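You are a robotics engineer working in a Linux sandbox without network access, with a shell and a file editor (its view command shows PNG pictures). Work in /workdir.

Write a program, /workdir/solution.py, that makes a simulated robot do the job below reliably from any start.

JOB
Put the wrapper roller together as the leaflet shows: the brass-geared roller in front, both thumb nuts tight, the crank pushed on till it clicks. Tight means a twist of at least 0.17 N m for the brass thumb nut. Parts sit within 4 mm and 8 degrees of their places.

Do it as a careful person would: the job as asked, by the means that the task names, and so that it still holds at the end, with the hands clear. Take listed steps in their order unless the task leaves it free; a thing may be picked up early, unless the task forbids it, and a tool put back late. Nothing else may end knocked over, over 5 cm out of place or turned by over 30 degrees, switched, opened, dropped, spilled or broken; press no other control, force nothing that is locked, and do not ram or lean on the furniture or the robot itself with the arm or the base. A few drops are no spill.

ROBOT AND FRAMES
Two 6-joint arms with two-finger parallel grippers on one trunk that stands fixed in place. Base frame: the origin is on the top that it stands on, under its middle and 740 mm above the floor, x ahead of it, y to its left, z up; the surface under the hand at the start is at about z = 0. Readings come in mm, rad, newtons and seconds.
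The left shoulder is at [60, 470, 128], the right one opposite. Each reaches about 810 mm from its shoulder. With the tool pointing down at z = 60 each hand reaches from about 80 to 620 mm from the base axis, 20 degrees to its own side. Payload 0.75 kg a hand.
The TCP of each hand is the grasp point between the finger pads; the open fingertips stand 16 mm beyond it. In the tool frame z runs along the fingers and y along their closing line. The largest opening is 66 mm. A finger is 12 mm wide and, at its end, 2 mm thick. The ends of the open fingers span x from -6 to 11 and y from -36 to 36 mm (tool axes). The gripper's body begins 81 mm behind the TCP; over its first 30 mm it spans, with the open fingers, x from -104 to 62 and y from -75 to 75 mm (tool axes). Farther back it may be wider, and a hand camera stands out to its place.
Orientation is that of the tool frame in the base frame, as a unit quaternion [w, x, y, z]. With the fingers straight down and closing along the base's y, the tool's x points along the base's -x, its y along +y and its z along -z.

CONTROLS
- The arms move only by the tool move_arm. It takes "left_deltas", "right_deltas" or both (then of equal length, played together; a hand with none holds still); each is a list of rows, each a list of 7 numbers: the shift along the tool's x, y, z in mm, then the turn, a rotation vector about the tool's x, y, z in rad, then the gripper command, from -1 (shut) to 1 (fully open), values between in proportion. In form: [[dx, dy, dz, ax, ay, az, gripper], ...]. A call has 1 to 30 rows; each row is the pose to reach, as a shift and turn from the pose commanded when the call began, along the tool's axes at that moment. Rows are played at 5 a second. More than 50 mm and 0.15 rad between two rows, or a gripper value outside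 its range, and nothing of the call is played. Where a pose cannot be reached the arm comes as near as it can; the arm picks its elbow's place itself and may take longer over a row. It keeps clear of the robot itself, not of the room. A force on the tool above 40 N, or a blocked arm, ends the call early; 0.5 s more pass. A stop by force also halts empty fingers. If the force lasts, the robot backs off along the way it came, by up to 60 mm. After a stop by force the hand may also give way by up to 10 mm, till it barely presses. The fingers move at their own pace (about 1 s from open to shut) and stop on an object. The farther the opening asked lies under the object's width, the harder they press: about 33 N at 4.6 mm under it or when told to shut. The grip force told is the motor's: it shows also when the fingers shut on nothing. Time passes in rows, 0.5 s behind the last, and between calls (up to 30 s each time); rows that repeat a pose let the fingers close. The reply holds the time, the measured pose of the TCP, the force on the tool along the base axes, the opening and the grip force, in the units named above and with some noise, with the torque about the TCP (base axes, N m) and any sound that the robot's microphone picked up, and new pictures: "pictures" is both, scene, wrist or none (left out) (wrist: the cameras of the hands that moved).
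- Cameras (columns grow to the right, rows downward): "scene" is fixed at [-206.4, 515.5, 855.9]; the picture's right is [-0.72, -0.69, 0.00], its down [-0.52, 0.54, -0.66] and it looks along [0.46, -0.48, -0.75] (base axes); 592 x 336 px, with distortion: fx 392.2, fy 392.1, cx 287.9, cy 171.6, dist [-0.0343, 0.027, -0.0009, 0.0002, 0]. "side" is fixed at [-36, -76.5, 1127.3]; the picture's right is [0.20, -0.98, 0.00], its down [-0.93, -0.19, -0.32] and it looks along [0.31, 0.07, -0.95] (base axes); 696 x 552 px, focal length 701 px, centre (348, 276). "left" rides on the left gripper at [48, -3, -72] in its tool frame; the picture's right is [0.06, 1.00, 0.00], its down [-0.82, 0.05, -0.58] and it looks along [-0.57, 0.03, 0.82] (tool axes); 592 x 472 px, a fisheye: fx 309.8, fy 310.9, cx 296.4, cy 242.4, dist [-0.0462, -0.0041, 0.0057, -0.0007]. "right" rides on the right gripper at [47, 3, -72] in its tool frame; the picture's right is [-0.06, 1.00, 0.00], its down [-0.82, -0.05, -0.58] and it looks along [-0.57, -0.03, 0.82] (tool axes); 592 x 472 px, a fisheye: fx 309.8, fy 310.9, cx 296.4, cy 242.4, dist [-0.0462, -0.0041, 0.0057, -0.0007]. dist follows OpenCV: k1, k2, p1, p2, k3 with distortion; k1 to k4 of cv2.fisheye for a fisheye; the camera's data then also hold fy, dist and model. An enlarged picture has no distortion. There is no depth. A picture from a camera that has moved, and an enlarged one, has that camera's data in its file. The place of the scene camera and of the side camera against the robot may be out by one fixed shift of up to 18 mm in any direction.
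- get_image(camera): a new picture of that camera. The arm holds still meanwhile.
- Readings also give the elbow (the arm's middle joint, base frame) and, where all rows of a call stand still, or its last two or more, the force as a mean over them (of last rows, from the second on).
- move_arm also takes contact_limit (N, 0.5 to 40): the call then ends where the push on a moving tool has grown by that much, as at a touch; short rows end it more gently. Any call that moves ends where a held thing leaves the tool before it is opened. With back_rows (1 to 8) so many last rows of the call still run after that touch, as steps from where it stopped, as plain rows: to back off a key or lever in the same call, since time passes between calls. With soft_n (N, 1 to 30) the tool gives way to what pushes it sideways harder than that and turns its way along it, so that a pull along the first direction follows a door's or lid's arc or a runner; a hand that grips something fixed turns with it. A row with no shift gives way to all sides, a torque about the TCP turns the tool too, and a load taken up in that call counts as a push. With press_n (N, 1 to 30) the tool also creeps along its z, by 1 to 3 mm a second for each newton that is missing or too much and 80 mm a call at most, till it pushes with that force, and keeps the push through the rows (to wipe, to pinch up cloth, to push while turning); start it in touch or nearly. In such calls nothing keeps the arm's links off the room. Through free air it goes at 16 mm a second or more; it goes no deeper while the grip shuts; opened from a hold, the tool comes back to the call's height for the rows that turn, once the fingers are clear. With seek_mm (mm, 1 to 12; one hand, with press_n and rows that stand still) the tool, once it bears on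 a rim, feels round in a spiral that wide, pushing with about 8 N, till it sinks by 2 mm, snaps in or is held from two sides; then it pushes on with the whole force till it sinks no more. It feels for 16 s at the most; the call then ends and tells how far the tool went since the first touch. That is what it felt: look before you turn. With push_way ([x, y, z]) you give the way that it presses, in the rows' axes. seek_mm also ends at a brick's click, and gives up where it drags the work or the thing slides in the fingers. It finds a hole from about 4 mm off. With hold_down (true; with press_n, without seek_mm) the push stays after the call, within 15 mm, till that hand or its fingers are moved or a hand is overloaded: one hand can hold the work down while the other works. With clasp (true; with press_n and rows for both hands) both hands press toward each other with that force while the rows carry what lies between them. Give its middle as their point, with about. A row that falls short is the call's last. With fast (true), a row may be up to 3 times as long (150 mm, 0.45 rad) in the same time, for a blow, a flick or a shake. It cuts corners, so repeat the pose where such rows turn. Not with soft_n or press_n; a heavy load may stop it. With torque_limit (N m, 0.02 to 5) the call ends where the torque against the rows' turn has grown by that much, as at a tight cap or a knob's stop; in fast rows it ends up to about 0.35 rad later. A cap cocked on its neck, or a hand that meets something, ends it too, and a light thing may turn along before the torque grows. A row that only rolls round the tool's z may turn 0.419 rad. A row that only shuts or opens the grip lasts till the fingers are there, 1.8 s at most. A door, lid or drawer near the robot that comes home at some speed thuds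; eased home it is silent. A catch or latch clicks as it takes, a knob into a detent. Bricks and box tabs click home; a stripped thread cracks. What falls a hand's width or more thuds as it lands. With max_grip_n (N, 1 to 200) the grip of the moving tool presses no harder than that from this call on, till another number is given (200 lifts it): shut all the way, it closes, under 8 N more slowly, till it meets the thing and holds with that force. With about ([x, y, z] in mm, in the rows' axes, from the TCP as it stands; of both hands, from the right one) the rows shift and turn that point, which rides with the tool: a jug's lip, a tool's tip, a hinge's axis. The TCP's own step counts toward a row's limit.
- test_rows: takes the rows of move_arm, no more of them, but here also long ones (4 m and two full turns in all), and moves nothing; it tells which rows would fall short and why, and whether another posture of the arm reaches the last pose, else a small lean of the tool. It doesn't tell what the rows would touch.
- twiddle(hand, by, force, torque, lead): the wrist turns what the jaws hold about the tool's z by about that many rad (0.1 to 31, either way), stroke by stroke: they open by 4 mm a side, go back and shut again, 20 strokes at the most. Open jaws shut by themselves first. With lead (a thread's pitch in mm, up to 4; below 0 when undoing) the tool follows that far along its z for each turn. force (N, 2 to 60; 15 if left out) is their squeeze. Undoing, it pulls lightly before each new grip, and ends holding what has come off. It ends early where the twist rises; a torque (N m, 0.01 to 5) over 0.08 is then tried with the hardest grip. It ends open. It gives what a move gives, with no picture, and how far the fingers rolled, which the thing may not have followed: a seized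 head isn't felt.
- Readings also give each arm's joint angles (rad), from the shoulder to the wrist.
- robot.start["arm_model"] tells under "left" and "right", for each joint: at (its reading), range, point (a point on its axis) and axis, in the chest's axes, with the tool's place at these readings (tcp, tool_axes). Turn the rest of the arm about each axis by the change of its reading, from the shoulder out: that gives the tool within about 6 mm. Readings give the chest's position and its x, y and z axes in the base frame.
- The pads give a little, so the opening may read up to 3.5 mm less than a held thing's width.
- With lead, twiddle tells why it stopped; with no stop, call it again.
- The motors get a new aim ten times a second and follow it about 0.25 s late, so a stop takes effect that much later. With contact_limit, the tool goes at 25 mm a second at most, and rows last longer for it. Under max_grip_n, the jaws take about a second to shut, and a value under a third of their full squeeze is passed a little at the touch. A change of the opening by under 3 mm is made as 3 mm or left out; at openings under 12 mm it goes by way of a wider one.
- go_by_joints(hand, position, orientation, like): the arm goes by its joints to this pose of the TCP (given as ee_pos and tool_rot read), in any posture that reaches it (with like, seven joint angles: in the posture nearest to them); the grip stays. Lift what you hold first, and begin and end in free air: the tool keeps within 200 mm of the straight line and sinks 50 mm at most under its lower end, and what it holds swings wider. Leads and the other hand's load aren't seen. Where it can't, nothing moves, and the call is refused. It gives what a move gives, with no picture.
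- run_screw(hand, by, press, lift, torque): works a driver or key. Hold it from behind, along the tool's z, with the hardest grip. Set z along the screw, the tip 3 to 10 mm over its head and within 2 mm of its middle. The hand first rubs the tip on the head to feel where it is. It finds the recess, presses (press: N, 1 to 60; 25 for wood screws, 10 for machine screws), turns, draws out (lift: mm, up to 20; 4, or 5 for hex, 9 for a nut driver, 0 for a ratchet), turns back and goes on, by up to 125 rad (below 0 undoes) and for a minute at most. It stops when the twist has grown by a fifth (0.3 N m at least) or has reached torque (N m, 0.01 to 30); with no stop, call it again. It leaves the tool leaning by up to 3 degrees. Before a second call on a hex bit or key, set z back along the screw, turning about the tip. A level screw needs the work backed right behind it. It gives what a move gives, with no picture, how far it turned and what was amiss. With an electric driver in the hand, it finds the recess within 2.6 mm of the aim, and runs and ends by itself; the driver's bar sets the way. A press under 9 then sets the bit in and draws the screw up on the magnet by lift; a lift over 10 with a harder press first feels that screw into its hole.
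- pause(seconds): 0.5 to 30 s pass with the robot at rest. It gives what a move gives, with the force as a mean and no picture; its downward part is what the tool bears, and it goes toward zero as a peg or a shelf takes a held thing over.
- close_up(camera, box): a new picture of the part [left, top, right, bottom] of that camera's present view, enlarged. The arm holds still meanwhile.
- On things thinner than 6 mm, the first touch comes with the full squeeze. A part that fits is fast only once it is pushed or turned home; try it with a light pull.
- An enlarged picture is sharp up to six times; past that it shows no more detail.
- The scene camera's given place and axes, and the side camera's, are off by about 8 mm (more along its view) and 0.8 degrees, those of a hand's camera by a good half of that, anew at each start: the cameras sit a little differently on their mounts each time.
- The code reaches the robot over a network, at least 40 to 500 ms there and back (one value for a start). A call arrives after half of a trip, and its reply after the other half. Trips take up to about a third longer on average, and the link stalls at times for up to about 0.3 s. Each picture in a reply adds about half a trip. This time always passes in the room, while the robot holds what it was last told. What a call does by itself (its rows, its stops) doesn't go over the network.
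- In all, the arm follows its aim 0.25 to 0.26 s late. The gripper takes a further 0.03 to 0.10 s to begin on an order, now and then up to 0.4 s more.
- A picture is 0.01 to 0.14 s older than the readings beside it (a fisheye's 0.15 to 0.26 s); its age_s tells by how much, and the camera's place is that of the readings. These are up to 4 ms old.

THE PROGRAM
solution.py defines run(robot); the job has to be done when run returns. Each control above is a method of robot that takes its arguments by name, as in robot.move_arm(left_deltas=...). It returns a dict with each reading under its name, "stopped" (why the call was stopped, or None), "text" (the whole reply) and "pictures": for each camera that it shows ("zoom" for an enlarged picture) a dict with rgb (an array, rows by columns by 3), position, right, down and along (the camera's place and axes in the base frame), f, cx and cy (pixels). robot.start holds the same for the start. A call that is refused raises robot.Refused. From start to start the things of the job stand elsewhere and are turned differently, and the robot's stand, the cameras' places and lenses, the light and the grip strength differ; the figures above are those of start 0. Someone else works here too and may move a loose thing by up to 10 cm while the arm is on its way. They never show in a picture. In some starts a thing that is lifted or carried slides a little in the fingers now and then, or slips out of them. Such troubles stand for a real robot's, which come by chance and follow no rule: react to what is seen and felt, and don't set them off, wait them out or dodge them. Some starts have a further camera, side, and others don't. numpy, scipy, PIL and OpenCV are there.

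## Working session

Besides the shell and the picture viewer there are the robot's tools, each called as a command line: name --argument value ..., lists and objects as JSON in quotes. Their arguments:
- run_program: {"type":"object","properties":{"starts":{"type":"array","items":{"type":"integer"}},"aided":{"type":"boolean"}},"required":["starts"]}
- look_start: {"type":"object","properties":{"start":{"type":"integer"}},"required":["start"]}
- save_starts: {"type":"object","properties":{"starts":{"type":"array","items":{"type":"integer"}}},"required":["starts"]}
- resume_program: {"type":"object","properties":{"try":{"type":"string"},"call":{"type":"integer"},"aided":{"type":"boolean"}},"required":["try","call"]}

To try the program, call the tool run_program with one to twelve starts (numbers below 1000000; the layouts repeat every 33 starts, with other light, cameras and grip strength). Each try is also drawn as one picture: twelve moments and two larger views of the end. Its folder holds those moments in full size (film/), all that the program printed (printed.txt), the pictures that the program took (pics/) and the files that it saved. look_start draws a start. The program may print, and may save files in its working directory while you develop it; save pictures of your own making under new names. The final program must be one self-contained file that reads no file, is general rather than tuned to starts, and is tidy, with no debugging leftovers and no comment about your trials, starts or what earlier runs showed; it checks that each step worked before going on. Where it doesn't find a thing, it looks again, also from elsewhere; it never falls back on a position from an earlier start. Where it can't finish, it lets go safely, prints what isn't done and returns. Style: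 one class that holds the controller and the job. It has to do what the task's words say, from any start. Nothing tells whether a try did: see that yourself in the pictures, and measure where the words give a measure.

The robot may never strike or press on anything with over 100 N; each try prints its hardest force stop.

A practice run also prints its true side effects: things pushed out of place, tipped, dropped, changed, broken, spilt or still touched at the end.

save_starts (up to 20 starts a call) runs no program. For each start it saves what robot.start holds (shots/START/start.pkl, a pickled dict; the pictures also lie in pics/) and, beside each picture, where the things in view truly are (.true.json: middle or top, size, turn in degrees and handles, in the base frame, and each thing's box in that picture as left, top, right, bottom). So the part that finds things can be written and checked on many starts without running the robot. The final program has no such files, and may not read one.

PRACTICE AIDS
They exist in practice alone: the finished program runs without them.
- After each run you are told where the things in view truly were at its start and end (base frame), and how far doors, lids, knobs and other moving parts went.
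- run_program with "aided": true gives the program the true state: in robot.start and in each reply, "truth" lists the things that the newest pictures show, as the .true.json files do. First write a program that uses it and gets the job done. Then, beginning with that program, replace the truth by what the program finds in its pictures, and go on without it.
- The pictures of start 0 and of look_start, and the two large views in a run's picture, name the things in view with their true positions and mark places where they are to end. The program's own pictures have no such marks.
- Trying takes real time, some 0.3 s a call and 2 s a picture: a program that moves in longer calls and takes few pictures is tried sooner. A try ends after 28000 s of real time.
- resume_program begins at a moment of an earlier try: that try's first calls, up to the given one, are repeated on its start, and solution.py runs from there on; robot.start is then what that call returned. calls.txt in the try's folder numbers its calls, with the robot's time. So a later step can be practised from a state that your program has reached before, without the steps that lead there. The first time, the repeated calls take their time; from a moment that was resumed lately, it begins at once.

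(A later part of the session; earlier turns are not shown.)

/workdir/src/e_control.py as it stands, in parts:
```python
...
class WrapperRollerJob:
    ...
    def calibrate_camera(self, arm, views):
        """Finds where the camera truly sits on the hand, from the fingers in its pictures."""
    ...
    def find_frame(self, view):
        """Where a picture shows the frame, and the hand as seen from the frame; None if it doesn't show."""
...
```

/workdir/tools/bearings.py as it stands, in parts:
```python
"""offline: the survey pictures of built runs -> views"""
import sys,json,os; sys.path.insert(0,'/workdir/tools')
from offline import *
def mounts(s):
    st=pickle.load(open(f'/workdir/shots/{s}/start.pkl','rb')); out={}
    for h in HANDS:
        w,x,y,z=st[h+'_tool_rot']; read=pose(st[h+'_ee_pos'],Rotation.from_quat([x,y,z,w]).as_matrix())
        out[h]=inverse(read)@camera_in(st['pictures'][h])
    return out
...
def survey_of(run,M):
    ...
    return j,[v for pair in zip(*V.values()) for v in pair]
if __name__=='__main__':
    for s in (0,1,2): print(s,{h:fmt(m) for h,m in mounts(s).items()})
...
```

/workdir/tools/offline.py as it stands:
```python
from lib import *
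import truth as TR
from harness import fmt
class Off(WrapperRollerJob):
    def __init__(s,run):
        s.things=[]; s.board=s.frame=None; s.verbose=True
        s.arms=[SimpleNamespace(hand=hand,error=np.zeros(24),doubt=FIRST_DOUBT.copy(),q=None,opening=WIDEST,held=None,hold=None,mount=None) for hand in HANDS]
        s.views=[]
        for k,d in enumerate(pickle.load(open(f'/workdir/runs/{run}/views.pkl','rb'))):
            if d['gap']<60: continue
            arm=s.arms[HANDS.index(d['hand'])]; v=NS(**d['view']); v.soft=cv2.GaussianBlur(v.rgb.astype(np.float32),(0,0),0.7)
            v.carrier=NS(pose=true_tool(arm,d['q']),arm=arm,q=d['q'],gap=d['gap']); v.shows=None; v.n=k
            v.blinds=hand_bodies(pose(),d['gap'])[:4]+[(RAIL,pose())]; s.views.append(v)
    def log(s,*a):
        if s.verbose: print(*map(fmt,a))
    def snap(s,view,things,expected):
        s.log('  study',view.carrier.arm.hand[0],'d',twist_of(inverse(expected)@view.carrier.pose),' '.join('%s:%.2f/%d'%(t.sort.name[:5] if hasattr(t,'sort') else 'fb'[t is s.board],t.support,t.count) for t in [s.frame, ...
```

```bash
cd /workdir && cat src/g_handle.py
```

```text
    # ------------------------------------------------------------ watching a part

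    def refit(self, views, thing, starts, doubt, **options):
        screens = [self.frame] + [other for other in self.things if other is not thing]
        refit(views, thing, screens, starts, doubt, **options)

    def sort_out_bar(self, views, bar, expected, span=120):
        """Only its ends tell where a bar is lengthwise: it is slid to where they show best, near an expected pose."""
        place, found = bar.pose @ pose(Y * (inverse(bar.pose) @ expected)[1, 3]), []
        for shift in range(-24, 25, 3):
            self.refit(views, bar, [place @ pose(Y * shift)], spread((0.3, 1.5, 0.3), 0.1), reaches=(4, 3), spacing=2)
            found.append((bar.ends - abs(shift) / span, bar.pose))
        self.refit(views, bar, [max(found, key=lambda one: one[0])[1]], spread(0.3, 0.1), reaches=(3,), spacing=2)
        self.log('  ends', bar.ends, (inverse(expected) @ bar.pose)[1, 3])  # DEV

    def inspect(self, thing, arms):
        """Looks at a part that isn't in a hand; False if it isn't about where it was thought to be.

        Less of its outline has to show where it was missed before and a search has found it all the same."""
        views, before, centre = self.look(*arms), thing.pose, apply(thing.pose, thing.form.centre)
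        enough = 0.3 if any(np.linalg.norm(centre - place) < 10 for place in self.missed) else 0.5
        self.study(views, learn=False)
        means, doubt = self.expected(thing)
        self.refit(views, thing, [moved(mean, 6 * way) for way in (0 * X, X, -X, Y, -Y) for mean in means], doubt)
        if thing.sort is NUT:
            self.sort_out_nut(views, thing)
        if thing.sort is BAR:
            self.sort_out_bar(views, thing, before)
        means, doubt = self.expected(thing)
        self.refit(views, thing, means, doubt, reaches=(5, 3))
        self.study(views, [thing], [belief(thing, thing.pose, doubt)], (5, 3))
        if thing.support < enough:
            thing.pose = before
            self.missed.append(centre)
        return thing.support >= enough

    def check_hold(self, arm, watched=False):
        """Looks how the part sits in the fingers and where the hand is, with the other hand too if that watches."""
        views = self.look(arm, self.other(arm)) if watched else self.look(arm)
        hand, thing, to_part = views[0].carrier, arm.held, adjoint(inverse(arm.hold))
        self.check_grip(arm)
        doubt = to_part @ HOLD_DOUBT @ to_part.T
        thing.pose = hand.pose @ arm.hold
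        self.study(views, learn=False)
        self.refit(views, thing, [hand.pose @ step(slide) @ arm.hold for slide in SLIDES], doubt)
        if thing.sort is BAR:
            self.sort_out_bar(views, thing, hand.pose @ arm.hold)
        self.study(views, [thing], [belief(thing, arm.hold, doubt, hand)], (5, 3))
        self.log('  hold', twist_of(inverse(hand.pose) @ thing.pose @ inverse(arm.hold)), arm.gap, 'at', inverse(self.frame.pose) @ thing.pose @ pose(thing.form.centre), self.true(thing.sort.name) if watched else '')  # DEV
        if thing.support > 0.4:
            arm.hold = inverse(hand.pose) @ thing.pose

    def post_lookout(self, arm, tools):
        """Sends the other hand to where it best sees the held part at the last of these poses; False if it can't."""
        partner, form, place = self.other(arm), arm.held.form, tools[-1] @ arm.hold
        busy = [body for tool in tools
                for body in self.bodies(arm, tool, WIDEST) + link_bodies(arm.hand, nearest_readings(arm, tool))]
        screens = [SimpleNamespace(form=one, pose=there)
                   for one, there in self.obstacles() + hand_bodies(tools[-1], arm.gap)]
        part, centre = SimpleNamespace(form=form, pose=place), apply(place, form.centre)
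        x, y, _ = centre - SHOULDER[partner.hand]
        scale, options = np.repeat((1, form.radius), 3), []
        partner.opening = WIDEST
        stances = itertools.product((0, 25, -25, 50, -50), (25, 45, 65), (0, 140, -140), (260, 320, 380))
        for turned, lean, roll, distance in stances:
            tool = aimed(pointing(np.arctan2(y, x) / DEG + turned, lean, roll), centre, distance)
            q = readings_for(partner, tool)
            if q is None or self.room_for(partner, q, self.obstacles()) < 19:
                continue
            if clearance(hand_bodies(tool, WIDEST) + link_bodies(partner.hand, q), busy, 45) < 45:
                continue
            view = SimpleNamespace(**{**vars(partner.view), 'carrier': SimpleNamespace(pose=tool),
                                      'blinds': hand_bodies(pose(), WIDEST)[:4]})
            edges = visible_edges(view, part, screens, 5)
            slopes = edge_slopes(edges, part) / scale
            if form.colour == 'pale':
                slopes[np.isinf(hit_distance(view, edges.rays, [self.frame, self.board], blinds=False))] *= 0.15
            doubt = np.trace(np.linalg.inv(slopes[edges.free].T @ slopes[edges.free] + np.eye(6)))
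            options.append((doubt + (strain(q) + abs(roll) / 300) / 10, q))
        if options:
            self.log('  lookout', len(options), min(o[0] for o in options))  # DEV
            self.travel(partner, min(options, key=lambda option: option[0])[1])
        return bool(options)

    def forget(self, thing):
        """Strikes a part off what is known; the search for it begins where it last was."""
        self.things = [other for other in self.things if other is not thing]
        self.last_place = apply(thing.pose, thing.form.centre)

    def look_round(self, arm, point):
        """Two pictures of the table round a point, from different sides, as far as they are in reach."""
        x, y = point - SHOULDER[arm.hand][:2]
        views = [self.overlook(arm, point, np.arctan2(y, x) / DEG + turned) for turned in (-35, 35)]
        return [view for view in views if view]

    def locate(self, sort):
        """Looks for a part of a sort that isn't known: with one hand and then both where it last was, then all over."""
        rounds = [(functools.partial(self.survey, turned), TABLE) for turned in (0, 25, -25)]
        if self.last_place is not None:
            middle, self.last_place = self.last_place[:2], None
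            rounds[:0] = [(functools.partial(self.look_round, arm, middle), (middle - 190, middle + 190))
                          for arm in self.arms[::1 if middle[1] > 0 else -1]]
        views, known = [], sum(thing.sort is sort for thing in self.things)
        for take_pictures, bounds in rounds:
            new = take_pictures()
            for view in new:
                self.study([view], reaches=(20, 10, 5, 3))
            views = new + views[:2]
            if new:
                self.take_stock(views, bounds, sort)
            if sum(thing.sort is sort for thing in self.things) > known:
                return
        raise LookupError(f'no {sort.name} was found')

    # ------------------------------------------------------------ handling a part

    def hover(self, arm, tool, thing):
        """The farthest of some poses behind a tool pose that is in reach and clear."""
        obstacles = self.obstacles([thing])
        for back in (55, 42):
            q = readings_for(arm, tool @ pose(-Z * back))
            if q is not None and self.room_for(arm, q, obstacles) > 8:
                return tool @ pose(-Z * back)
        return tool @ pose(-Z * BACK)

    def take(self, thing):
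        """Picks a part up, unless a close look shows it so far off that it needs a new plan."""
        thing.origin = thing.pose
        plan = self.plan(thing, functools.partial(self.choose, thing))
        if plan is None:
            self.forget(thing)
            raise RuntimeError(f'no hand can take the {thing.sort.name}')
        arm, hold = plan.arm, plan.hold
        self.log('PLAN', thing.sort.name, thing.pose, plan.arm.hand, plan.cost, 'open', plan.opening, 'to', plan.leave.target.place, plan.leave.drop, plan.leave.opening)  # DEV
        self.park(self.other(arm))
        arm.opening = plan.opening
        self.travel(arm, self.reach(arm, self.hover(arm, thing.pose @ hold.tool, thing)))
        if not self.inspect(thing, [arm]):
            self.forget(thing)
            raise RuntimeError(f'the {thing.sort.name} is not where it was')
        self.log('  seen', twist_of(inverse(thing.origin) @ thing.pose))  # DEV
        if apart(thing.origin, thing.pose) > 7:
            return
        tool = thing.pose @ hold.tool
        self.settle(arm, tool @ pose(-Z * 24), tool[:3, 2], 1.3)
        arm.misses.append(tool)
        if self.advance(arm, tool, np.inf, 13, 6) > 4:
            self.forget(thing)
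            raise RuntimeError(f'the fingers did not get round the {thing.sort.name}')
        self.log('  at grasp', twist_of(inverse(tool) @ self.tool(arm)))  # DEV
        self.set_fingers(arm, 0)
        self.log('  shut', twist_of(inverse(tool) @ self.tool(arm)), arm.gap)  # DEV
        if abs(arm.gap - hold.width + 1) > 5 or arm.gap < 0.7:
            self.set_fingers(arm, plan.opening)
            self.forget(thing)
            raise RuntimeError(f'the fingers did not shut on the {thing.sort.name}')
        reached = inverse(arm.misses.pop()) @ self.tool(arm)
        arm.held, arm.grasp, arm.tries, thing.propped, self.clicked = thing, hold, 0, False, False
        arm.hold = inverse(hold.tool @ step(twist_of(reached) * (1, 0, 1, 0, 1, 0)))
        self.line(arm, moved(tool, LIFT * Z), 0.3, learn=0.7)
        self.check_grip(arm)

    @staticmethod
    def check_grip(arm):
        if arm.held and arm.gap < 0.7:
            raise RuntimeError(f'the {arm.held.sort.name} has left the fingers')

    def tool_for(self, arm, target, offset):
        """The tool's pose with the part that it holds at an offset from a target."""
        place = target.place if target.seat is None else self.frame.pose @ target.seat @ arm.held.sort.poise
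        return moved(place, offset) @ inverse(arm.hold)

    def align(self, arm, target, offset, way, watched):
        """Brings the held part to an offset from a target, by sight."""
        form = arm.held.form
        for _ in range(3):
            self.check_hold(arm, watched)
            tool, points = self.tool_for(arm, target, offset), apply(arm.hold, 0.7 * box(*zip(form.low, form.high)))
            far = apart(self.tool(arm), tool)
            off = self.settle(arm, tool, way, 2.0 if target.seat is None else arm.held.sort.slack, points)
            self.log('  align', far, off)  # DEV
            if far < 4:
                break
        if off > 4:
            raise RuntimeError(f'the {arm.held.sort.name} could not be brought in line')

    def advance(self, arm, tool, enough, stride=5.0, lag=7.5, ease=False):
        """Goes on in short steps, keeping what the hand holds on its line, till it is at a pose or stays behind by lag.

        Where it is held up more than enough mm short of there, it feels about sideways; with ease, it backs off for
        that and tries farther out. Tells how far short it ends."""
        start, point = true_tool(arm, arm.goal), apply(arm.hold, arm.held.form.centre) if arm.held else np.zeros(3)
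        length, way = np.linalg.norm(tool[:3, 3] - start[:3, 3]), unit(tool[:3, 3] - start[:3, 3])
        sideways, feeling = along_z(tool[:3, 3], way)[:3, :2], list(FEELING)
        gone, trim, aside = 0.0, np.zeros(2), np.zeros(2)
        while True:
            short = (tool[:3, 3] - self.tool(arm)[:3, 3]) @ way
            held_up = short - (length - gone) > lag
            if short < 1 or held_up and (short < enough or not feeling):
                return short
            due = apply(between(start, tool, min(gone / length, 1)), point)
            miss = (apply(self.tool(arm), point) - due) @ sideways - aside
            if np.linalg.norm(miss) > 5.5:
                raise RuntimeError(f'the {arm.hand} hand was pushed aside')
            trim = np.clip(trim - 0.5 * miss * (np.linalg.norm(miss) > 0.4), -3, 3)
            if held_up and ease:
                gone, trim, aside = max(length - short - 4, 0), 0 * trim, 1.7 * feeling.pop()
            elif held_up:
                aside = feeling.pop(0)
            else:
                gone += np.clip(short - 0.5, 1.5, stride)
            shift = way * max(gone - length, 0) + sideways @ (trim + aside)
            self.line(arm, moved(between(start, tool, min(gone / length, 1)), shift))
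            self.check_grip(arm)
            self.log('    step', length - gone, self.tool(arm)[:3, 3] - true_tool(arm, arm.goal)[:3, 3] + sideways @ (trim + aside), sideways @ trim, self.reply[arm.hand + '_ft_force'])  # DEV

    def centre_bar(self, arm, seat):
        """Slides a held bar that stands in its slots to their middle, which its ends show best at a known height."""
        views, bar = self.look(self.other(arm)), arm.held
        self.study(views, learn=False)
        bar.pose = place = self.frame.pose @ seat
        self.sort_out_bar(views, bar, place, 400)
        off = (inverse(place) @ bar.pose)[1, 3]
        self.log('  centre', off, self.true('bar'))  # DEV
        if bar.ends > 0.35 and 1 < abs(off) < 12:
            self.line(arm, moved(self.tool(arm), Z - off * place[:3, 1]), 0.3)

    def release(self, arm, opening, shake=False):
        """Opens the fingers and draws them off the part; with shake, they first nudge it to and fro to drop it in."""
        thing, tool = arm.held, self.tool(arm)
        if apart(true_tool(arm, arm.goal), tool) > 2.5:
            self.relax(arm)
        thing.pose, arm.held = tool @ arm.hold, None
        if shake:
            self.set_fingers(arm, arm.grasp.width + 8)
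            for shift in (8, -8, 0):
                self.line(arm, moved(tool, shift * self.frame.pose[:3, 0]), 0.3)
                self.log('  nudge', self.tool(arm)[:3, 3] - tool[:3, 3], self.true('pan'))  # DEV
        self.set_fingers(arm, opening)
        if thing.sort.rise:
            self.line(arm, moved(tool, Z * thing.sort.rise), 0.3)
        self.line(arm, self.hover(arm, tool, thing), 0.3)

    def deliver(self, arm):
        """Takes the held part to its target, lets go of it there and looks how it lies.

        A part that twice wouldn't go in is taken to be the other way round, if it looks the same like that."""
        if arm.tries == 2:
            arm.hold = arm.hold @ arm.held.sort.twins[-1]
        thing, hold = arm.held, SimpleNamespace(**{**vars(arm.grasp), 'tool': inverse(arm.hold)})
        leave = self.plan(thing, functools.partial(self.delivery, arm, hold), arm.tries < 4)
        if leave is None:
            raise RuntimeError(f'there is no place for the {thing.sort.name}')
        target, way = leave.target, -unit(leave.target.route[-1])
        self.log('DELIVER', thing.sort.name, arm.hand, leave.cost, 'to', target.place, leave.drop, leave.opening)  # DEV
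        arm.tries += 1
        tools = [self.tool_for(arm, target, offset) for offset in target.route]
        if apart(self.tool(arm), tools[0]) > 15:
            self.park(self.other(arm))
        self.travel(arm, self.reach(arm, tools[0]))
        end = self.tool_for(arm, target, -way * leave.drop)
        watched = self.post_lookout(arm, [end, end @ pose(-Z * 55), *tools])
        arm.way_out = list(tools[:1])
        for k, (offset, onward) in enumerate(zip(target.route, [*target.route[1:], 0 * way])):
            if k and self.advance(arm, self.tool_for(arm, target, offset), 4, 8, ease=thing.sort is PAN) > 4:
                raise RuntimeError(f'the {thing.sort.name} was held up on its way')
            self.align(arm, target, offset, unit(onward - offset), watched)
            arm.way_out.insert(0, self.tool(arm))
        enough = np.inf if target.seat is None else max(4, target.drop - leave.drop)
        short = self.advance(arm, self.tool_for(arm, target, -way * (leave.drop or -1)), enough)
        if thing.sort is CRANK and target.seat is not None and short < 10:
            short = self.push(arm, self.tool_for(arm, target, 0 * way), way, 12)
        self.log('  short', short, self.true(thing.sort.name))  # DEV
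        if short > enough:
            raise RuntimeError(f'the {thing.sort.name} did not go in')
        if thing.sort is BAR and target.seat is not None and watched:
            self.centre_bar(arm, target.seat)
        arm.way_out = []
        self.frame.covariance = self.frame.covariance + FRAME_DOUBT * (target.seat is not None)
        self.release(arm, leave.opening, thing.sort is PAN and target.seat is not None)
        self.set_fingers(arm, WIDEST)
        if target.seat is None:
            if not self.inspect(thing, self.arms if watched else [arm]):
                self.forget(thing)
        elif thing.sort is CRANK:
            thing.seat = target.seat
        else:
            self.confirm(thing, target.seat, arm, watched)

    def in_seat(self, thing, seat, arms):
        """Whether pictures show a part in a seat about as well as anywhere near; leaves it where they show it best."""
        views, sort = self.look(*arms), thing.sort
        self.study(views, learn=False)
        place, way = self.frame.pose @ seat, self.frame.pose[:3, :3] @ unit(sort.route[-1])
        self.refit(views, thing, [moved(place, way * rise) for rise in (0, 6, 12, 20, 28)], spread(3, 4), good=1)
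        free, free_pose = thing.support, thing.pose
        self.refit(views, thing, [place], SEAT_DOUBT, reaches=(8, 5, 3))
        self.log('  left at', sort.name, 'free', free, inverse(self.frame.pose) @ free_pose, 'seat', thing.support, thing.count, inverse(self.frame.pose) @ thing.pose, self.true(sort.name))  # DEV
        if thing.support < free - 0.12 or not seated(sort, place, thing.pose):
            thing.support, thing.pose = free, free_pose
        if sort is BAR:
            self.sort_out_bar(views, thing, place, 400)
        sure = sort is not BAR or thing.ends > 0.35
        self.study(views, [thing], [belief(thing, thing.pose, spread(0.2, 0.1))], (3,))
        return sure and thing.support > 0.5 and seated(sort, place, thing.pose)

    def confirm(self, thing, seat, arm, watched):
        """Looks, if need be from two heights, whether a part that was let go is in its seat, and notes that."""
        arms = [arm, self.other(arm)] if watched else [arm]
        thing.seat = None
        if not self.in_seat(thing, seat, arms):
            self.follow(arm, [self.raised(arm, arm.q, 60)], 0.6)
            if not self.in_seat(thing, seat, arms):
                if thing.support < 0.5:
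                    self.forget(thing)
                raise RuntimeError(f'the {thing.sort.name} is not in its seat')
        thing.seat = inverse(self.frame.pose) @ thing.pose

    # ------------------------------------------------------------ the nuts

    def wrench(self, seat):
        """The hand for turning a nut in a seat, and its pose on the frame: as upright as the reach allows, wound back.

        The fingertips stay well above the block, on which they would catch."""
        middle = apply(self.frame.pose @ seat, 14.5 * Z)
        for lean, arm in itertools.product(range(12), self.arms[::1 if middle[1] > 0 else -1]):
            x, y, _ = middle - SHOULDER[arm.hand]
            tool = pose(middle, pointing(np.arctan2(y, x) / DEG, lean)) @ pose(-9 * Z)
            q = readings_for(arm, tool)
            if q is not None and q[2] > 0.55 and readings_for(arm, tool @ pose(-Z * 15)) is not None:
                q[5] = -SIGN[arm.hand] * WOUND_BACK
                return arm, inverse(self.frame.pose) @ true_tool(arm, q)
        raise RuntimeError('no hand reaches the nut')

    def wind_down(self, arm, hold, rise):
        """Turns a nut that stands so far above its seat in long strokes till it is snug; True once it then stands a
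        short stroke with a proof twist."""
        snug, proofs = False, itertools.chain(PROOFS, itertools.repeat(PROOFS[-1]))
        for stroke in range(20):
            tool = moved(self.frame.pose @ hold, Z * max(0.6 * (rise - stroke), 0))
            tool = tool @ pose(axes=turn(Z * 0.12 * (stroke % 3)))
            self.roll(arm, SIGN[arm.hand] * (self.reach(arm, tool)[5] - arm.goal[5]))
            if stroke and np.linalg.norm((self.tool(arm) - tool)[:2, 3]) > 7:
                return False
            if apart(self.tool(arm), tool) > 2.8:
                self.settle(arm, tool, tool[:3, 2], 1.0, tries=4)
                self.relax(arm)
            self.set_fingers(arm, 0)
            gripped, tight = abs(arm.gap - 22) < 3, False
            if gripped and snug:
                tight, snug = self.roll(arm, 0.6, 0.12, torque_limit=next(proofs)), False
            elif gripped:
                snug = self.roll(arm, STROKE, 0.25, torque_limit=SNUG)
            gripped = abs(arm.gap - 22) < 3 and apart(self.tool(arm), tool, 0) < 8
            self.set_fingers(arm, 38)
            if tight or not gripped:
                return tight
        return False

    def watch_nut(self, nut, seat, arm):
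        """Looks how far above a seat a nut stands on its stud; None if the picture doesn't show it there."""
        views, place = self.look(arm), self.frame.pose @ seat
        self.study(views, learn=False)
        starts = [moved(place, Z * rise + shift)
                  for shift in (0 * X, 2 * X, -2 * X, 2 * Y, -2 * Y) for rise in (0, THREAD)]
        self.refit(views, nut, starts, spread((1.5, 1.5, 1), (3, 3, 1)), good=1, reaches=(8, 5, 3))
        x, y, z = apply(inverse(place) @ nut.pose, 18 * Z) - 18 * Z
        self.log('  nut', nut.support, x, y, z, self.true('nut'))  # DEV
        return float(np.clip(z, 0, THREAD)) if nut.support > 0.45 and np.hypot(x, y) < 5 else None

    def tighten(self, nut):
        """Turns a nut down till it stands the proof twist, and looks whether it is down on the block."""
        stud = min(NUT.seats, key=lambda seat: np.linalg.norm(seat[:3, 3] - nut.seat[:3, 3]))
        seat = moved(stud, -Z * THREAD)
        arm, hold = self.wrench(seat)
        self.park(self.other(arm))
        arm.opening = 46
        self.travel(arm, self.reach(arm, self.frame.pose @ hold @ pose(-Z * 15)))
        self.study(self.look(arm))
        proved = self.wind_down(arm, hold, nut.seat[2, 3] - seat[2, 3])
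        self.frame.covariance = self.frame.covariance + FRAME_DOUBT
        self.follow(arm, [self.raised(arm, arm.q, 15), self.raised(arm, arm.q, 50)], 0.4)
        self.set_fingers(arm, WIDEST)
        rise = self.watch_nut(nut, seat, arm)
        if rise is None or proved and rise > 2.5:
            self.follow(arm, [self.raised(arm, arm.q, 40)], 0.6)
            rise = self.watch_nut(nut, seat, arm)
        if rise is None and not proved:
            self.forget(nut)
            raise RuntimeError('a nut is not on its stud')
        nut.seat, nut.tight = moved(seat, Z * (rise or 0)), proved and (rise or 0) <= 2.5
        nut.pose = self.frame.pose @ nut.seat
        if not nut.tight:
            raise RuntimeError('a nut did not get tight')

    # ------------------------------------------------------------ the crank

    def pusher(self, hub, gap):
        """The tool's pose with the fingertips square on to the end of the crank's hub, so far from it."""
        axes = self.frame.pose[:3, :3]
        tips = pose(apply(hub, -HUB_LENGTH * Y) - gap * axes[:, 1], axes @ pointing(90, 90, 90))
        return tips @ pose((-PAD_X, 0, -FINGER_TIP))

    def watch_crank(self, crank, arm):
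        """Looks how the crank hangs on the shaft; it swings down and creeps out a little as long as it is loose."""
        views, seat = self.look(arm), self.frame.pose @ CRANK.seats[0]
        self.study(views, learn=False)
        starts = [seat @ hanging for hanging in HANGING[::-1 if self.clicked else 1]]
        starts += [between(seat, self.frame.pose @ crank.seat, share) for share in (0.25, 0.5, 0.75, 1)]
        self.refit(views, crank, starts, spread((1.5, 4, 1.5), (5, 12, 4)))
        x, y, z = apply(inverse(seat) @ crank.pose, -10 * Y)
        self.log('  crank', crank.support, inverse(seat) @ crank.pose, self.clicked, self.true('crank'))  # DEV
        if crank.support < 0.5 or np.hypot(x, z) > 6 or y < -29:
            self.forget(crank)
            raise RuntimeError('the crank is not on the shaft')
        crank.seat = inverse(self.frame.pose) @ crank.pose
        self.study(views, [crank], [belief(crank, crank.pose, spread(1, 1))], (3,))

    def press_home(self, crank):
        """Pushes the crank along the shaft with the fingertips till it clicks, and looks whether it stays there."""
        arm, way = self.arms[1], self.frame.pose[:3, 1]
        self.park(self.other(arm))
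        arm.opening = 44
        crank.pose = self.frame.pose @ CRANK.seats[0] @ HANGING[0]
        self.travel(arm, self.reach(arm, self.pusher(crank.pose, 25)), 8)
        self.watch_crank(crank, arm)
        if not self.clicked:
            arm.way_out = [self.tool(arm)]
            self.set_fingers(arm, 9)
            self.settle(arm, self.pusher(crank.pose, 8), way, 0.7)
            self.advance(arm, self.pusher(self.frame.pose @ CRANK.seats[0], 3), np.inf, 4, 3)
            self.push(arm, self.pusher(self.frame.pose @ CRANK.seats[0], 0), way, 36)
            self.frame.covariance = self.frame.covariance + FRAME_DOUBT
            self.line(arm, arm.way_out.pop(), 0.3)
            self.set_fingers(arm, 44)
            self.watch_crank(crank, arm)
        crank.tight = self.clicked and crank.seat[1, 3] > CRANK.seats[0][1, 3] - 5.5
        if not crank.tight:
            self.clicked = False
            raise RuntimeError('the crank did not click home')

    # ------------------------------------------------------------ the job

    def recover(self):
        """After a step that failed: takes note of what has left the fingers and gets the hands into free air."""
        for arm in self.arms:
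            if arm.held and arm.gap < 0.7:
                arm.held.pose = self.tool(arm) @ arm.hold
                self.forget(arm.held)
                arm.held = None
            way_out, arm.way_out = arm.way_out, []
            if not way_out and not arm.held and self.room_for(arm, arm.q, self.obstacles()) < 5:
                way_out = [self.tool(arm) @ pose(-Z * BACK)]
            for tool in way_out:
                if readings_for(arm, tool) is not None:
                    self.line(arm, tool, 0.3)
            for _ in range(5):
                if self.room_for(arm, arm.q, self.obstacles()) < 3:
                    self.follow(arm, [self.raised(arm, arm.q, 25)], 0.3)

    def unfastened(self):
        """The nuts and the crank that are on their studs or shaft but not yet fast there."""
        return [thing for thing in self.things
                if thing.sort in (NUT, CRANK) and thing.seat is not None and not thing.tight]

    def done(self, sort):
        seats_taken = sum(thing.sort is sort and thing.seat is not None for thing in self.things)
        return seats_taken == len(sort.seats) and not any(thing.sort is sort for thing in self.unfastened())

    def next_step(self, sort):
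        arm = next((arm for arm in self.arms if arm.held), None)
        loose = [thing for thing in self.things if thing.sort is sort and thing.seat is None]
        self.mark('step ' + sort.name)  # DEV
        if arm:
            self.deliver(arm)
        elif self.unfastened():
            (self.tighten if sort is NUT else self.press_home)(self.unfastened()[0])
        elif loose and self.last_place is None:
            self.take(max(loose, key=lambda thing: thing.pose[2, 3] > 60))
        else:
            self.locate(sort)

    def mount(self, sort):
        """Gets all parts of a sort into their seats, going on from however things stand after a mishap."""
        troubles, shaken = [], False
        for _ in range(4 * PATIENCE):
            if self.done(sort) or len(troubles) > PATIENCE:
                break
            try:
                if shaken:
                    shaken = False
                    self.recover()
                    if not any(arm.held for arm in self.arms):
                        self.check_frame()
                self.next_step(sort)
            except RuntimeError as error:
                self.log('TROUBLE', error)  # DEV
                print('Mishap:', error)
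                self.frame.covariance = self.frame.covariance + FRAME_DOUBT
                troubles, shaken = troubles + [error], True
        if not self.done(sort):
            raise RuntimeError(troubles[-1] if troubles else f'the {sort.name} did not get to its seat')

    def withdraw(self):
        """Puts down what a hand still holds and takes both hands away from the work."""
        for arm in self.arms * 2:
            try:
                self.recover()
                if arm.held:
                    arm.tries = PATIENCE
                    self.deliver(arm)
                self.park(arm)
            except RuntimeError as error:
                print('While withdrawing:', error)

    def run(self):
        try:
            for arm in self.arms:
                self.synchronise(arm)
            for arm in self.arms:
                self.park(arm)
            self.get_bearings()
            for sort in LEAFLET_ORDER:
                self.mount(sort)
        except (RuntimeError, LookupError) as error:
            print('Stopped:', error)
        self.withdraw()
        undone = [sort.name for sort in LEAFLET_ORDER if not self.done(sort)]
        print('Not done: ' + ', '.join(undone) if undone else 'The wrapper roller is put together.')


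def run(robot):
    WrapperRollerJob(robot).run()
```

```bash
cd /workdir && cat src/b_parts.py src/f_plan.py
```

```text
# ---------------------------------------------------------------- the frame, the board and the hand (mm)

BOARD_TOP, FRAME_FLOOR, CHEEK_TOP, STUD_TOP = 8.0, 20.0, 123.0, 146.0
STUD_Y, THREAD, ROLLER_X, ROLLER_Z, BAR_X, HUB_LENGTH = 90.0, 5.9, 15.6, 98.0, 38.1, 27.0
FINGER_TIP, PAD_X, WIDEST = 16.0, 3.5, 66.0
BOTH = (1, -1)


def frame_solids():
    solids = [box((-65, 65), (-110, 138), (10, FRAME_FLOOR)), box((-49, 49), (129, 134.3), (FRAME_FLOOR, 35.7))]
    for s in BOTH:
        ys = (s * 78.1, s * 102.1)
        solids.append(prism([(-60, FRAME_FLOOR), (60, FRAME_FLOOR), (52.1, 90), (-52.1, 90)], ys))
        for a, b in ((-52.1, -42.7), (-33.5, -21.1), (-10.2, 10.2), (21.1, 33.5), (42.7, 52.1)):
            solids.append(prism([(a, 90), (b, 90), (b, CHEEK_TOP - 3.3), (b - 1.8, CHEEK_TOP), (a + 1.8, CHEEK_TOP),
                                 (a, CHEEK_TOP - 3.3)], ys))
        solids += [box((t * 10.2, t * 21.1), ys, (90, 93)) for t in BOTH]
        solids.append(box((s * 52, s * 56.5), (-50, 50), (FRAME_FLOOR, 24.5)))
        solids.append(box((s * 43.2, s * 47.8), (102.1, 130), (FRAME_FLOOR, 32.3)))
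    return solids


def holder_solids():
    """The pairs of low posts on the board that keep bars and rollers."""
    rows = [(x, -290, 70, 5, 22) for x in (55, 100)] + [(x, 285, 50, 16, 18) for x in (5, 75)]
    return [box((x + s * near, x + s * (near + 6)), (y + t * apart - 6, y + t * apart + 6), (BOARD_TOP, top))
            for x, y, apart, near, top in rows for s in BOTH for t in BOTH]


def finger_solids(side):
    """The tapering end of a finger, then the rest of it."""
    neck = box((-19.5, 19), (5.05, 24.8), (-36,))
    solids = [np.vstack([box((-1.4, 8.6), (0.05, 1.8), (FINGER_TIP,)), neck]),
              barrel(1, [(5, 13), (27.5, 13)], (16, 0, -47), 12),
              np.vstack([neck, box((-28, 20), (6.5, 28.5), (-60,)), box((-20, 20), (7.5, 28.5), (-80,))])]
    return [solid * (1, side, 1) for solid in solids]


def finger_place(side, gap):
    return pose((0, side * gap / 2, 0))


FRAME = shape(frame_solids(), colour='red')
STUDS = shape([barrel(2, [(CHEEK_TOP, 3), (STUD_TOP, 3)], (0, s * STUD_Y, 0), 20) for s in BOTH])
BOARD = shape([box((-185, 125), (-420, 420), (0, BOARD_TOP))], colour='green', pitch=3)
HOLDERS = shape(holder_solids(), pitch=4)
LEAFLET = shape([prism([(123, 0), (330, 0), (240, 270), (205, 270)], (-230, 290))], pitch=15)
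FINGER_ENDS = {side: shape(finger_solids(side)[:1], colour='dark', pitch=0.7) for side in BOTH}
FINGER_ROOTS = {side: shape(finger_solids(side)[1:], pitch=4) for side in BOTH}
RAIL = shape([box((-20, 20), (-75, 75), (-108, -79))], pitch=8)
PALM = shape([*RAIL.solids, box((40, 64), (-25, 25), (-95, -70)), box((0, 62), (-25, 25), (-115, -85)),
              prism([(0, -146), (-106, -146), (-106, -82), (-85, -84), (-55, -90), (0, -90)], (-24, 24)),
              box((-35, 35), (-35, 35), (-225, -100))], pitch=8)


def hand_bodies(tool, gap):
    fingers = [(forms[side], tool @ finger_place(side, gap)) for forms in (FINGER_ENDS, FINGER_ROOTS) for side in BOTH]
    return fingers + [(PALM, tool)]


# ---------------------------------------------------------------- the parts, each in the axes it has when assembled

INTERIM = 5  # from this cost on, a hold only serves to lay a part down anew
HALF_TURNS = [pose(axes=turn(axis * np.pi)) for axis in (0 * Z, Z, X, Y)]


def grasps(point, closing, toward, depth, width, leans, cost=0.0):
    """Tool poses on a part: the fingertips go depth beyond point, leaning by so many degrees about the closing line."""
    found = []
    for lean, side in itertools.product(leans, BOTH):
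        z, y = turn(unit(closing) * lean * DEG) @ unit(toward), side * unit(closing)
        x = np.cross(y, z)
        tip = point + unit(toward) * (depth - 5 * abs(np.sin(lean * DEG)))
        found.append(SimpleNamespace(tool=pose(tip - FINGER_TIP * z - PAD_X * x, np.c_[x, y, z]), width=width,
                                     cost=cost + abs(lean) / 40))
    return found


def fan(most, stride=15):
    return np.arange(-most, most + 1, stride)


def turns_about(axis, degrees):
    return [pose(axes=turn(axis * angle * DEG)) for angle in degrees]


def kind(name, form, holds, seats, alike, tumbles, route, slack, **particulars):
    """A sort of part.

    alike are the turns that leave it as it was, tumbles are those by which it may come to rest, on its feet.
    It comes to a seat by way of the offsets in route, within slack mm of them, turned by one of turns and then by
    poise, and may be let go up to drop mm short of it; swing is the cost of a radian of that turn. The opened fingers
    first go up by rise mm, lest they drag a neighbour along. It counts as seated within leeway mm. spin is the axis of
    a round one, tints are the colours of its solids, twins the turns after which it looks the same from above."""
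    holds = [SimpleNamespace(tool=flip @ hold.tool, width=hold.width, cost=hold.cost)
             for hold in holds for flip in alike]
    rests = [pose(axes=turn(np.asarray(tumble) * DEG)) for tumble in tumbles]
    usual = dict(feet=form.probes, turns=alike, poise=pose(), drop=0, rise=0, swing=0, leeway=3.4, spin=None,
                 tints=[form.colour] * len(form.solids), twins=[pose()])
    return SimpleNamespace(name=name, form=form, bulk=shape([form.corners], pitch=3), holds=holds, alike=alike,
                           rests=[moved(rest, -Z * lowest(form, rest)) for rest in rests],
                           seats=[pose(seat) for seat in seats], route=np.array(route, float), slack=slack,
                           **{**usual, **particulars})


def pan_kind():
    form = shape([np.vstack([rounded(49.5, 75.5, 7, 19.3), rounded(48.5, 74.5, 7, 0)])])
    holds = [hold for y in (0, 15, -15, 30, -30)
             for hold in grasps((49, y, 20), X, -Z, 13, 2, fan(30, 10), abs(y) / 30)]
    return kind('pan', form, holds, [(0, 0, FRAME_FLOOR + 0.7)], HALF_TURNS[:2], [0 * X], [(-112, 0, 40), 15 * Z],
                1.3, drop=6, tints=['pale'])


def bar_kind():
    form = shape([box((-4.1, 4.1), (-102, 102), (-15, 15))], colour='pale')
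    holds = [hold for y in (0, 20, -20, 40, -40) for hold in grasps((0, y, 15), X, -Z, 19, 8, fan(45), abs(y) / 60)]
    holds += [hold for y in (0, 25, -25, 55, -55, 90, -90)
              for hold in grasps((4, y, 0), Z, -X, 6.5, 30, fan(30), 1 + abs(y) / 40)]
    return kind('bar', form, holds, [(BAR_X, 0, 105), (-BAR_X, -0.5, 105)], HALF_TURNS, [0 * X, 90 * Y],
                [40 * Z], 1.0, drop=15, leeway=2.5)


def roller_kind(name, end, x, gear_colour):
    form = shape([barrel(1, [(-75.5, 14), (-74.5, 15), (74.5, 15), (75.5, 14)]),
                  barrel(1, [(end, 5), (-75.5, 5)], sides=24), barrel(1, [(75.5, 5), (106, 5)], sides=24),
                  barrel(1, [(106, 16), (115, 16)])])
    holds = [hold for y in (5, 20, -10) for hold in grasps((0, y, 0), X, -Z, 5.5, 30, fan(40, 10), abs(y - 5) / 30)]
    return kind(name, form, holds, [(x, 0, ROLLER_Z)], HALF_TURNS[:1], [0 * X], [40 * Z], 1.2, drop=30, rise=8,
                turns=turns_about(Y, fan(30)), spin=Y, tints=['pale', None, None, gear_colour],
                feet=barrel(1, [(-75, 16.7), (75, 16.7)], sides=31))


def block_kind():
    legs = [prism([(s * 10.9, 19.2), (s * 20.5, 19.2), (s * 20.5, 1.5), (s * 18.5, 0), (s * 12.9, 0), (s * 10.9, 1.5)],
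                  (-10, 10)) for s in BOTH]
    form = shape([box((-46, 46), (-10, 10), (19.2, 29))] + legs, [(ring(2, 29, 3.7, sides=16), Z)], 'blue')
    holds = [hold for x in (0, 15, -15) for hold in grasps((x, 0, 29), Y, -Z, 9, 20, fan(30), abs(x) / 60)]
    holds += [hold for x in (34, -34) for hold in grasps((x, 10, 24.1), Z, -Y, 13, 10, fan(45), 1)]
    holds += [hold for lean in (40, 50) for hold in grasps((0, 0, 9), X, turn(X * lean * DEG) @ Z, 4, 41, [0], INTERIM)]
    return kind('block', form, holds, [(0, s * STUD_Y, CHEEK_TOP - 18.6) for s in BOTH], HALF_TURNS[:2],
                [0 * X, 90 * X, 180 * X], [31 * Z], 0.7, drop=12)


def nut_kind():
    form = shape([barrel(2, [(5, 11.6), (18, 11.6)]), barrel(2, [(0, 7.6), (5, 7.6)])],
                 [(ring(2, 18, 3.1, sides=16), Z)], pitch=1)
    holds = [SimpleNamespace(tool=pose(11 * Z, turn(X * np.pi) @ turn(Y * lean * DEG)) @ pose(-9 * Z), width=23,
                             cost=abs(lean) / 8) for lean in (0, 4, -4, 8, -8, 13, -13)]
    holds += [hold for lean in (40, 50, 90, 130, 140)
              for hold in grasps((0, 0, 11.5), Y, turn(Y * lean * DEG) @ -Z, 4.5, 23, [0], 3 if lean < 60 else INTERIM)]
    return kind('nut', form, holds, [(0, s * STUD_Y, CHEEK_TOP + 10.2 + THREAD) for s in BOTH],
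                turns_about(Z, range(0, 360, 30)), [0 * X, 90 * X, 180 * X], [14 * Z], 0.6, drop=3, spin=Z,
                tints=['yellow', 'yellow'])


def guard_kind():
    form = shape([box((-42, 42), (10, 12), (0, 100)), box((-40, 40), (-12, 10), (98, 100))]
                 + [box((s * 40, s * 42), (-12, 10), (0, 100)) for s in BOTH], colour='pale')
    holds = [hold for x in (38, -38) for hold in grasps((x, 0, 100), Y, -Z, 10, 24, fan(45))]
    holds += [hold for s in BOTH for hold in grasps((s * 41, -12, 50), X, Y, 16, 2, fan(60), 2)]
    return kind('guard', form, holds, [(0, 115.5, FRAME_FLOOR)], HALF_TURNS[:1],
                [0 * X, -90 * X, 90 * X, 90 * Y, -90 * Y], [(0, 18, 40), (0, 0.3, 23)], 0.9, drop=12,
                poise=pose(axes=turn(-3.5 * DEG * X)), twins=HALF_TURNS[:2])


def hopper_kind():
    solids = []
    for s in BOTH:
        solids += [box((-47, 47), (s * 73.3, s * 76.5), (8.6, 44)), box((s * 44, s * 47), (-73, 73), (0, 10)),
                   prism([(s * 14.3, 8.6), (s * 17.8, 8.6), (s * 47, 42.4), (s * 43.2, 42.4)], (-73.3, 73.3))]
    slope = unit((29, 0, 33.8))
    holds = [hold for y in (0, 20, -20)
             for hold in grasps((45.1, y, 42.4), np.cross(slope, Y), -slope, 20, 3, fan(45), abs(y) / 40)]
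    return kind('hopper', shape(solids, colour='yellow'), holds, [(0, 0, 111.4)], HALF_TURNS[:2], [0 * X],
                [48 * Z, 18 * Z], 1.2)


def crank_kind():
    form = shape([barrel(1, [(-HUB_LENGTH, 11), (0, 11)]), box((-6.5, 6.5), (-26.7, -22.5), (-61.5, -8)),
                  barrel(1, [(-85, 9), (-84, 10), (-27.7, 10), (-26.7, 9)], (0, 0, -57))])
    lever = [(shape(form.solids[1:2], pitch=0.7), pose())]
    holds = [hold for s in BOTH for y in (-6, -7.5)
             for hold in grasps((0, y, 0), Z, s * X, 6.5, 22, (15 * s, 20 * s, 25 * s))
             if clearance(hand_bodies(hold.tool, 30), lever) > 1]
    holds += [hold for lean in (40, -40, 50, -50, 60, -60)
              for hold in grasps((0, -62, -57), Z, turn(Z * lean * DEG) @ Y, 4, 20, [0], INTERIM)]
    holds += grasps((0, -85, -57), X, Y, 25, 20, fan(24, 24), INTERIM)
    return kind('crank', form, holds, [(-ROLLER_X, -104, ROLLER_Z)], HALF_TURNS[:1], [-90 * Y, 90 * Y, -66 * X],
                [-26 * Y], 0.7, turns=turns_about(Y, fan(90)), swing=2, spin=Y, tints=['pale', None, 'grey'])


PAN, BAR, BLOCK, NUT, GUARD, HOPPER, CRANK = (make() for make in (pan_kind, bar_kind, block_kind, nut_kind, guard_kind,
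                                                                  hopper_kind, crank_kind))
IDLER, DRIVE = roller_kind('idler', -101.5, ROLLER_X, 'grey'), roller_kind('drive roller', -123.5, -ROLLER_X, 'yellow')
STAND = kind('frame', FRAME, [], [], HALF_TURNS[:1], [0 * X], [], 0)
LEAFLET_ORDER = (PAN, BAR, IDLER, DRIVE, BLOCK, NUT, GUARD, HOPPER, CRANK)
SEARCH_ORDER = (HOPPER, BLOCK, DRIVE, IDLER, NUT, CRANK, PAN, GUARD, BAR)



    # ------------------------------------------------------------ choosing a hand, a hold and a way

    def access(self, arm, hold, place, route, obstacles, play):
        """The cost of having a part in this hold at place, coming or going by route, and the opening to use there.

        play lists by how much the fingers might open, the best first."""
        tool = place @ hold.tool
        stops = [tool @ pose(-Z * BACK * share) for share in (0, 0.4, 1)] + [moved(tool, shift) for shift in route]
        postures = [readings_for(arm, stop) for stop in stops]
        if any(q is None for q in postures):
            return np.inf, None
        beside_links = [body for body in obstacles if body is not own_foot(arm.hand)]
        if clearance(link_bodies(arm.hand, postures[0]), beside_links) < 10:
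            return np.inf, None
        cost = max(strain(q) for q in postures) + 2.5 * sum(apart(tool, miss) < 14 for miss in arm.misses)
        cost += (36 - clearance([(PALM, forward(arm.hand, postures[0])[0])], [own_foot(arm.hand)], 36)) / 3
        cost += 2 * (4 - clearance([(PALM, tool)], obstacles, 4))
        best = np.inf, None
        for rank, extra in enumerate(play):
            opening, room = min(hold.width + extra, WIDEST), 5.0
            for k, stop in enumerate(stops):
                bodies = hand_bodies(stop, opening if k < 3 else hold.width)
                room = min(clearance(bodies, obstacles, room), *(lowest(*body) for body in bodies))
                if room < -2:
                    break
            else:
                cramped = (5 - room) ** 2 / 12 + 5 * max(0, 0.4 - room)
                best = min(best, (cost + 0.4 * rank + cramped, opening), key=lambda one: one[0])
                if room > 3:
                    break
        return best

    def seat_targets(self, sort):
        """The free seats of a sort, in every way round that the part can sit there."""
        taken = [thing.seat[:3, 3] for thing in self.things if thing.seat is not None]
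        route = sort.route @ self.frame.pose[:3, :3].T
        return [SimpleNamespace(seat=seat @ flip, place=self.frame.pose @ seat @ flip @ sort.poise, route=route,
                                drop=sort.drop, cost=rank / 2 + sort.swing * np.linalg.norm(turn_of(flip[:3, :3])),
                                leads_on=lambda: True)
                for rank, seat in enumerate(sort.seats) for flip in sort.turns
                if all(np.linalg.norm(seat[:3, 3] - other) > 12 for other in taken)]

    def delivery(self, arm, hold, targets, obstacles, limit=np.inf):
        """The cheapest way to leave a part held so at one of the targets; None if none is cheaper than limit."""
        best = None
        for target in (target for target in targets if target.seat is None or hold.cost < INTERIM):
            way = -unit(target.route[-1])
            for drop in range(0, target.drop + 1, 3):
                if target.cost + drop / 12 >= limit:
                    break
                cost, opening = self.access(arm, hold, moved(target.place, -way * drop), target.route + way * drop,
                                            obstacles, (14, 8, 5))
                if cost + target.cost + drop / 12 < limit and target.leads_on():
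                    limit = cost + target.cost + drop / 12
                    best = SimpleNamespace(target=target, drop=drop, opening=opening, cost=limit)
        return best

    def spot_targets(self, thing, obstacles, go_on=True):
        """Free places for a part before the frame or beside where it lay; with go_on, those from which a hand could
        take it on to a seat."""
        def can_take(place, options):
            return not go_on or any(self.access(arm, hold, place, [LIFT * Z], obstacles, (24, 16))[0] < 3
                                    for _, arm, hold in options)

        sort, seats, targets = thing.sort, self.seat_targets(thing.sort) * go_on, []
        onward = [(arm, hold, self.delivery(arm, hold, seats, obstacles)) for arm in self.arms for hold in sort.holds]
        onward = [(arm, hold, hold.cost + leave.cost) for arm, hold, leave in onward if leave]
        others = [body for body in obstacles if body[0] is not BOARD]
        places = [self.board.pose @ pose((x, y, 0), turn(Z * yaw * DEG)) @ rest
                  for (x, y), rest, yaw in itertools.product(SPOTS, sort.rests, range(0, 360, 30))]
        places += [resting(sort, moved(thing.origin, 35 * way), self.board)[0][0] for way in (X, -X, Y, -Y)]
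        for place in places:
            under = ground(self.board, apply(place, sort.form.corners))
            place = moved(place, Z * (under.max() - lowest(sort.form, place)))
            room = clearance([(sort.bulk, place)], others, 30)
            if under.min() < under.max() or room < 10:
                continue
            options = []
            for arm, hold, cost in onward:
                tool = place @ hold.tool
                q = readings_for(arm, tool @ pose(-Z * BACK)) if tool[2, 2] < -0.5 else None
                options += [] if q is None else [(cost + strain(q), arm, hold)]
            options.sort(key=lambda option: option[0])
            if options or not go_on:
                leads_on = functools.cache(functools.partial(can_take, place, options[:3]))
                cost = sum(option[0] for option in options[:1]) + (30 - room) / 10
                targets.append(SimpleNamespace(seat=None, place=place, route=np.array([20 * Z]), drop=0,
                                               leads_on=leads_on, cost=cost))
        return sorted(targets, key=lambda target: target.cost)

    def choose(self, thing, targets, obstacles):
        """The best hand and hold for taking a part to one of the targets; None if there is none."""
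        best, limit = None, np.inf
        for hold, arm in itertools.product(sorted(thing.sort.holds, key=lambda one: one.cost), self.arms):
            if hold.cost >= limit:
                break
            cost, opening = self.access(arm, hold, thing.pose, [LIFT * Z], obstacles, (24, 16, 10))
            leave = self.delivery(arm, hold, targets, obstacles, limit - hold.cost - cost) if opening else None
            if leave:
                limit = hold.cost + cost + leave.cost
                best = SimpleNamespace(arm=arm, hold=hold, opening=opening, leave=leave, cost=limit)
        return best

    def plan(self, thing, choose, may_mount=True):
        """What choose makes of a part's seats, or, if that is too awkward, of the places from which it can go on,
        or else of any free place."""
        obstacles = self.obstacles([thing])
        direct = choose(self.seat_targets(thing.sort), obstacles) if may_mount else None
        if direct and direct.cost < 10:
            return direct
        options = [option for option in (direct, choose(self.spot_targets(thing, obstacles), obstacles)) if option]
        if not options:
            return choose(self.spot_targets(thing, obstacles, False), obstacles)
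        return min(options, key=lambda option: option.cost - 2 * (option is direct))
```

```bash
cd /workdir && cat > tools/bearings_all.py <<'EOF'
import sys,glob,os,time; sys.path.insert(0,'/workdir/tools')
from bearings import *
from multiprocessing import Pool
def one(run):
    try:
        j,views=survey_of(run,mounts(0))
        ok=[j.calibrate_camera(arm,[v for v in views if v.carrier.arm is arm]) for arm in j.arms]
        t=time.time(); s=[j.find_frame(v) for v in views[:2]]
        return run,ok,[None if x is None else fmt(x[0]) for x in s],round(time.time()-t,1)
    except Exception as e:
        return run,repr(e)
if __name__=='__main__':
    runs=sorted(os.path.basename(r) for r in glob.glob('/workdir/runs/049_*')+glob.glob('/workdir/runs/057_*') if os.path.isdir(r))
    with Pool(4) as p:
        for r in p.imap(one,runs): print(r)
EOF
nproc; OMP_NUM_THREADS=1 timeout 550 python3 tools/bearings_all.py
```

```text
2
('049_start332', [True, True], ['[404.0 -2.7 -0.0 0.0 0.0 -4.2]', '[418.0 -7.3 -0.0 0.0 0.0 0.0]'], 2.8)
('049_start334', [True, True], ['[398.5 -9.1 -0.0 0.0 0.0 -3.9]', '[416.9 -1.1 -0.0 0.0 0.0 -1.4]'], 2.4)
('049_start335', [True, True], ['[416.7 -0.2 -0.0 0.0 0.0 0.4]', '[429.7 -9.1 -0.0 0.0 0.0 -3.4]'], 2.7)
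('049_start336', [True, True], ['[421.4 10.9 -0.0 0.0 0.0 1.8]', '[411.4 -3.1 -0.0 0.0 0.0 2.2]'], 2.8)
('049_start338', [True, True], ['[363.6 -49.6 -0.0 0.0 0.0 -0.7]', '[371.6 -49.1 -0.0 0.0 0.0 -2.3]'], 2.6)
('049_start339', [True, True], ['[419.2 4.2 -0.0 0.0 0.0 1.3]', '[413.0 6.2 -0.0 0.0 0.0 0.8]'], 2.8)
('049_start340', [True, True], ['[437.7 -39.2 -0.0 0.0 0.0 5.3]', '[413.8 -50.9 -0.0 0.0 0.0 2.4]'], 2.7)
('049_start341', [True, True], ['[404.1 -5.2 -0.0 0.0 0.0 -4.0]', '[417.0 -2.6 -0.0 0.0 0.0 0.7]'], 2.9)
('049_start349', [True, True], ['[412.2 -2.0 -0.0 0.0 0.0 0.7]', '[415.5 1.0 -0.0 0.0 0.0 -0.2]'], 3.0)
('049_start355', [True, True], ['[427.1 -42.7 -0.0 0.0 0.0 2.7]', '[403.5 -43.8 -0.0 0.0 0.0 5.4]'], 2.8)
('049_start356', [True, True], ['[417.9 -0.9 -0.0 0.0 0.0 0.9]', '[417.1 -4.7 -0.0 0.0 0.0 -0.1]'], 2.8)
('057_start363', [True, True], ['[401.8 -9.7 -0.0 0.0 0.0 -2.4]', '[426.1 -4.8 -0.0 0.0 0.0 -2.5]'], 2.9)
('057_start364', [True, True], ['[418.8 7.2 -0.0 0.0 0.0 0.4]', '[420.5 -4.9 -0.0 0.0 0.0 -0.1]'], 2.8)
('057_start366', [True, True], ['[419.8 3.6 -0.0 0.0 0.0 1.6]', '[420.3 -9.5 -0.0 0.0 0.0 -1.9]'], 2.9)
('057_start370', [True, True], ['[417.0 2.7 -0.0 0.0 0.0 1.1]', '[415.4 -0.9 -0.0 0.0 0.0 0.5]'], 2.9)
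('057_start375', [True, True], ['[405.6 -1.7 -0.0 0.0 0.0 -1.0]', '[427.7 -8.8 -0.0 0.0 0.0 -2.5]'], 2.8)
('057_start376', [True, True], ['[414.7 -46.7 -0.0 0.0 0.0 -0.5]', '[420.2 -53.7 -0.0 0.0 0.0 -2.4]'], 2.7)
('057_start378', [True, True], ['[372.5 -47.3 -0.0 0.0 0.0 1.1]', '[367.0 -49.5 -0.0 0.0 0.0 -0.2]'], 2.6)
('057_start380', [True, True], ['[419.2 1.7 -0.0 0.0 0.0 1.2]', '[421.9 -1.8 -0.0 0.0 0.0 0.4]'], 2.6)
('057_start384', [True, True], ['[408.6 -0.1 -0.0 0.0 0.0 -1.2]', '[412.8 -0.6 -0.0 0.0 0.0 1.9]'], 2.7)
('057_start386', [True, True], ['[418.5 0.8 -0.0 0.0 0.0 0.7]', '[415.1 -1.5 -0.0 0.0 0.0 -0.0]'], 2.1)
('057_start392', [True, True], ['[426.4 0.9 -0.0 0.0 0.0 3.8]', '[421.6 -1.4 -0.0 0.0 0.0 -0.4]'], 2.0)
('057_start394', [True, True], ['[418.7 -0.2 -0.0 0.0 0.0 1.7]', '[418.0 -1.9 -0.0 0.0 0.0 -0.5]'], 1.9)
```

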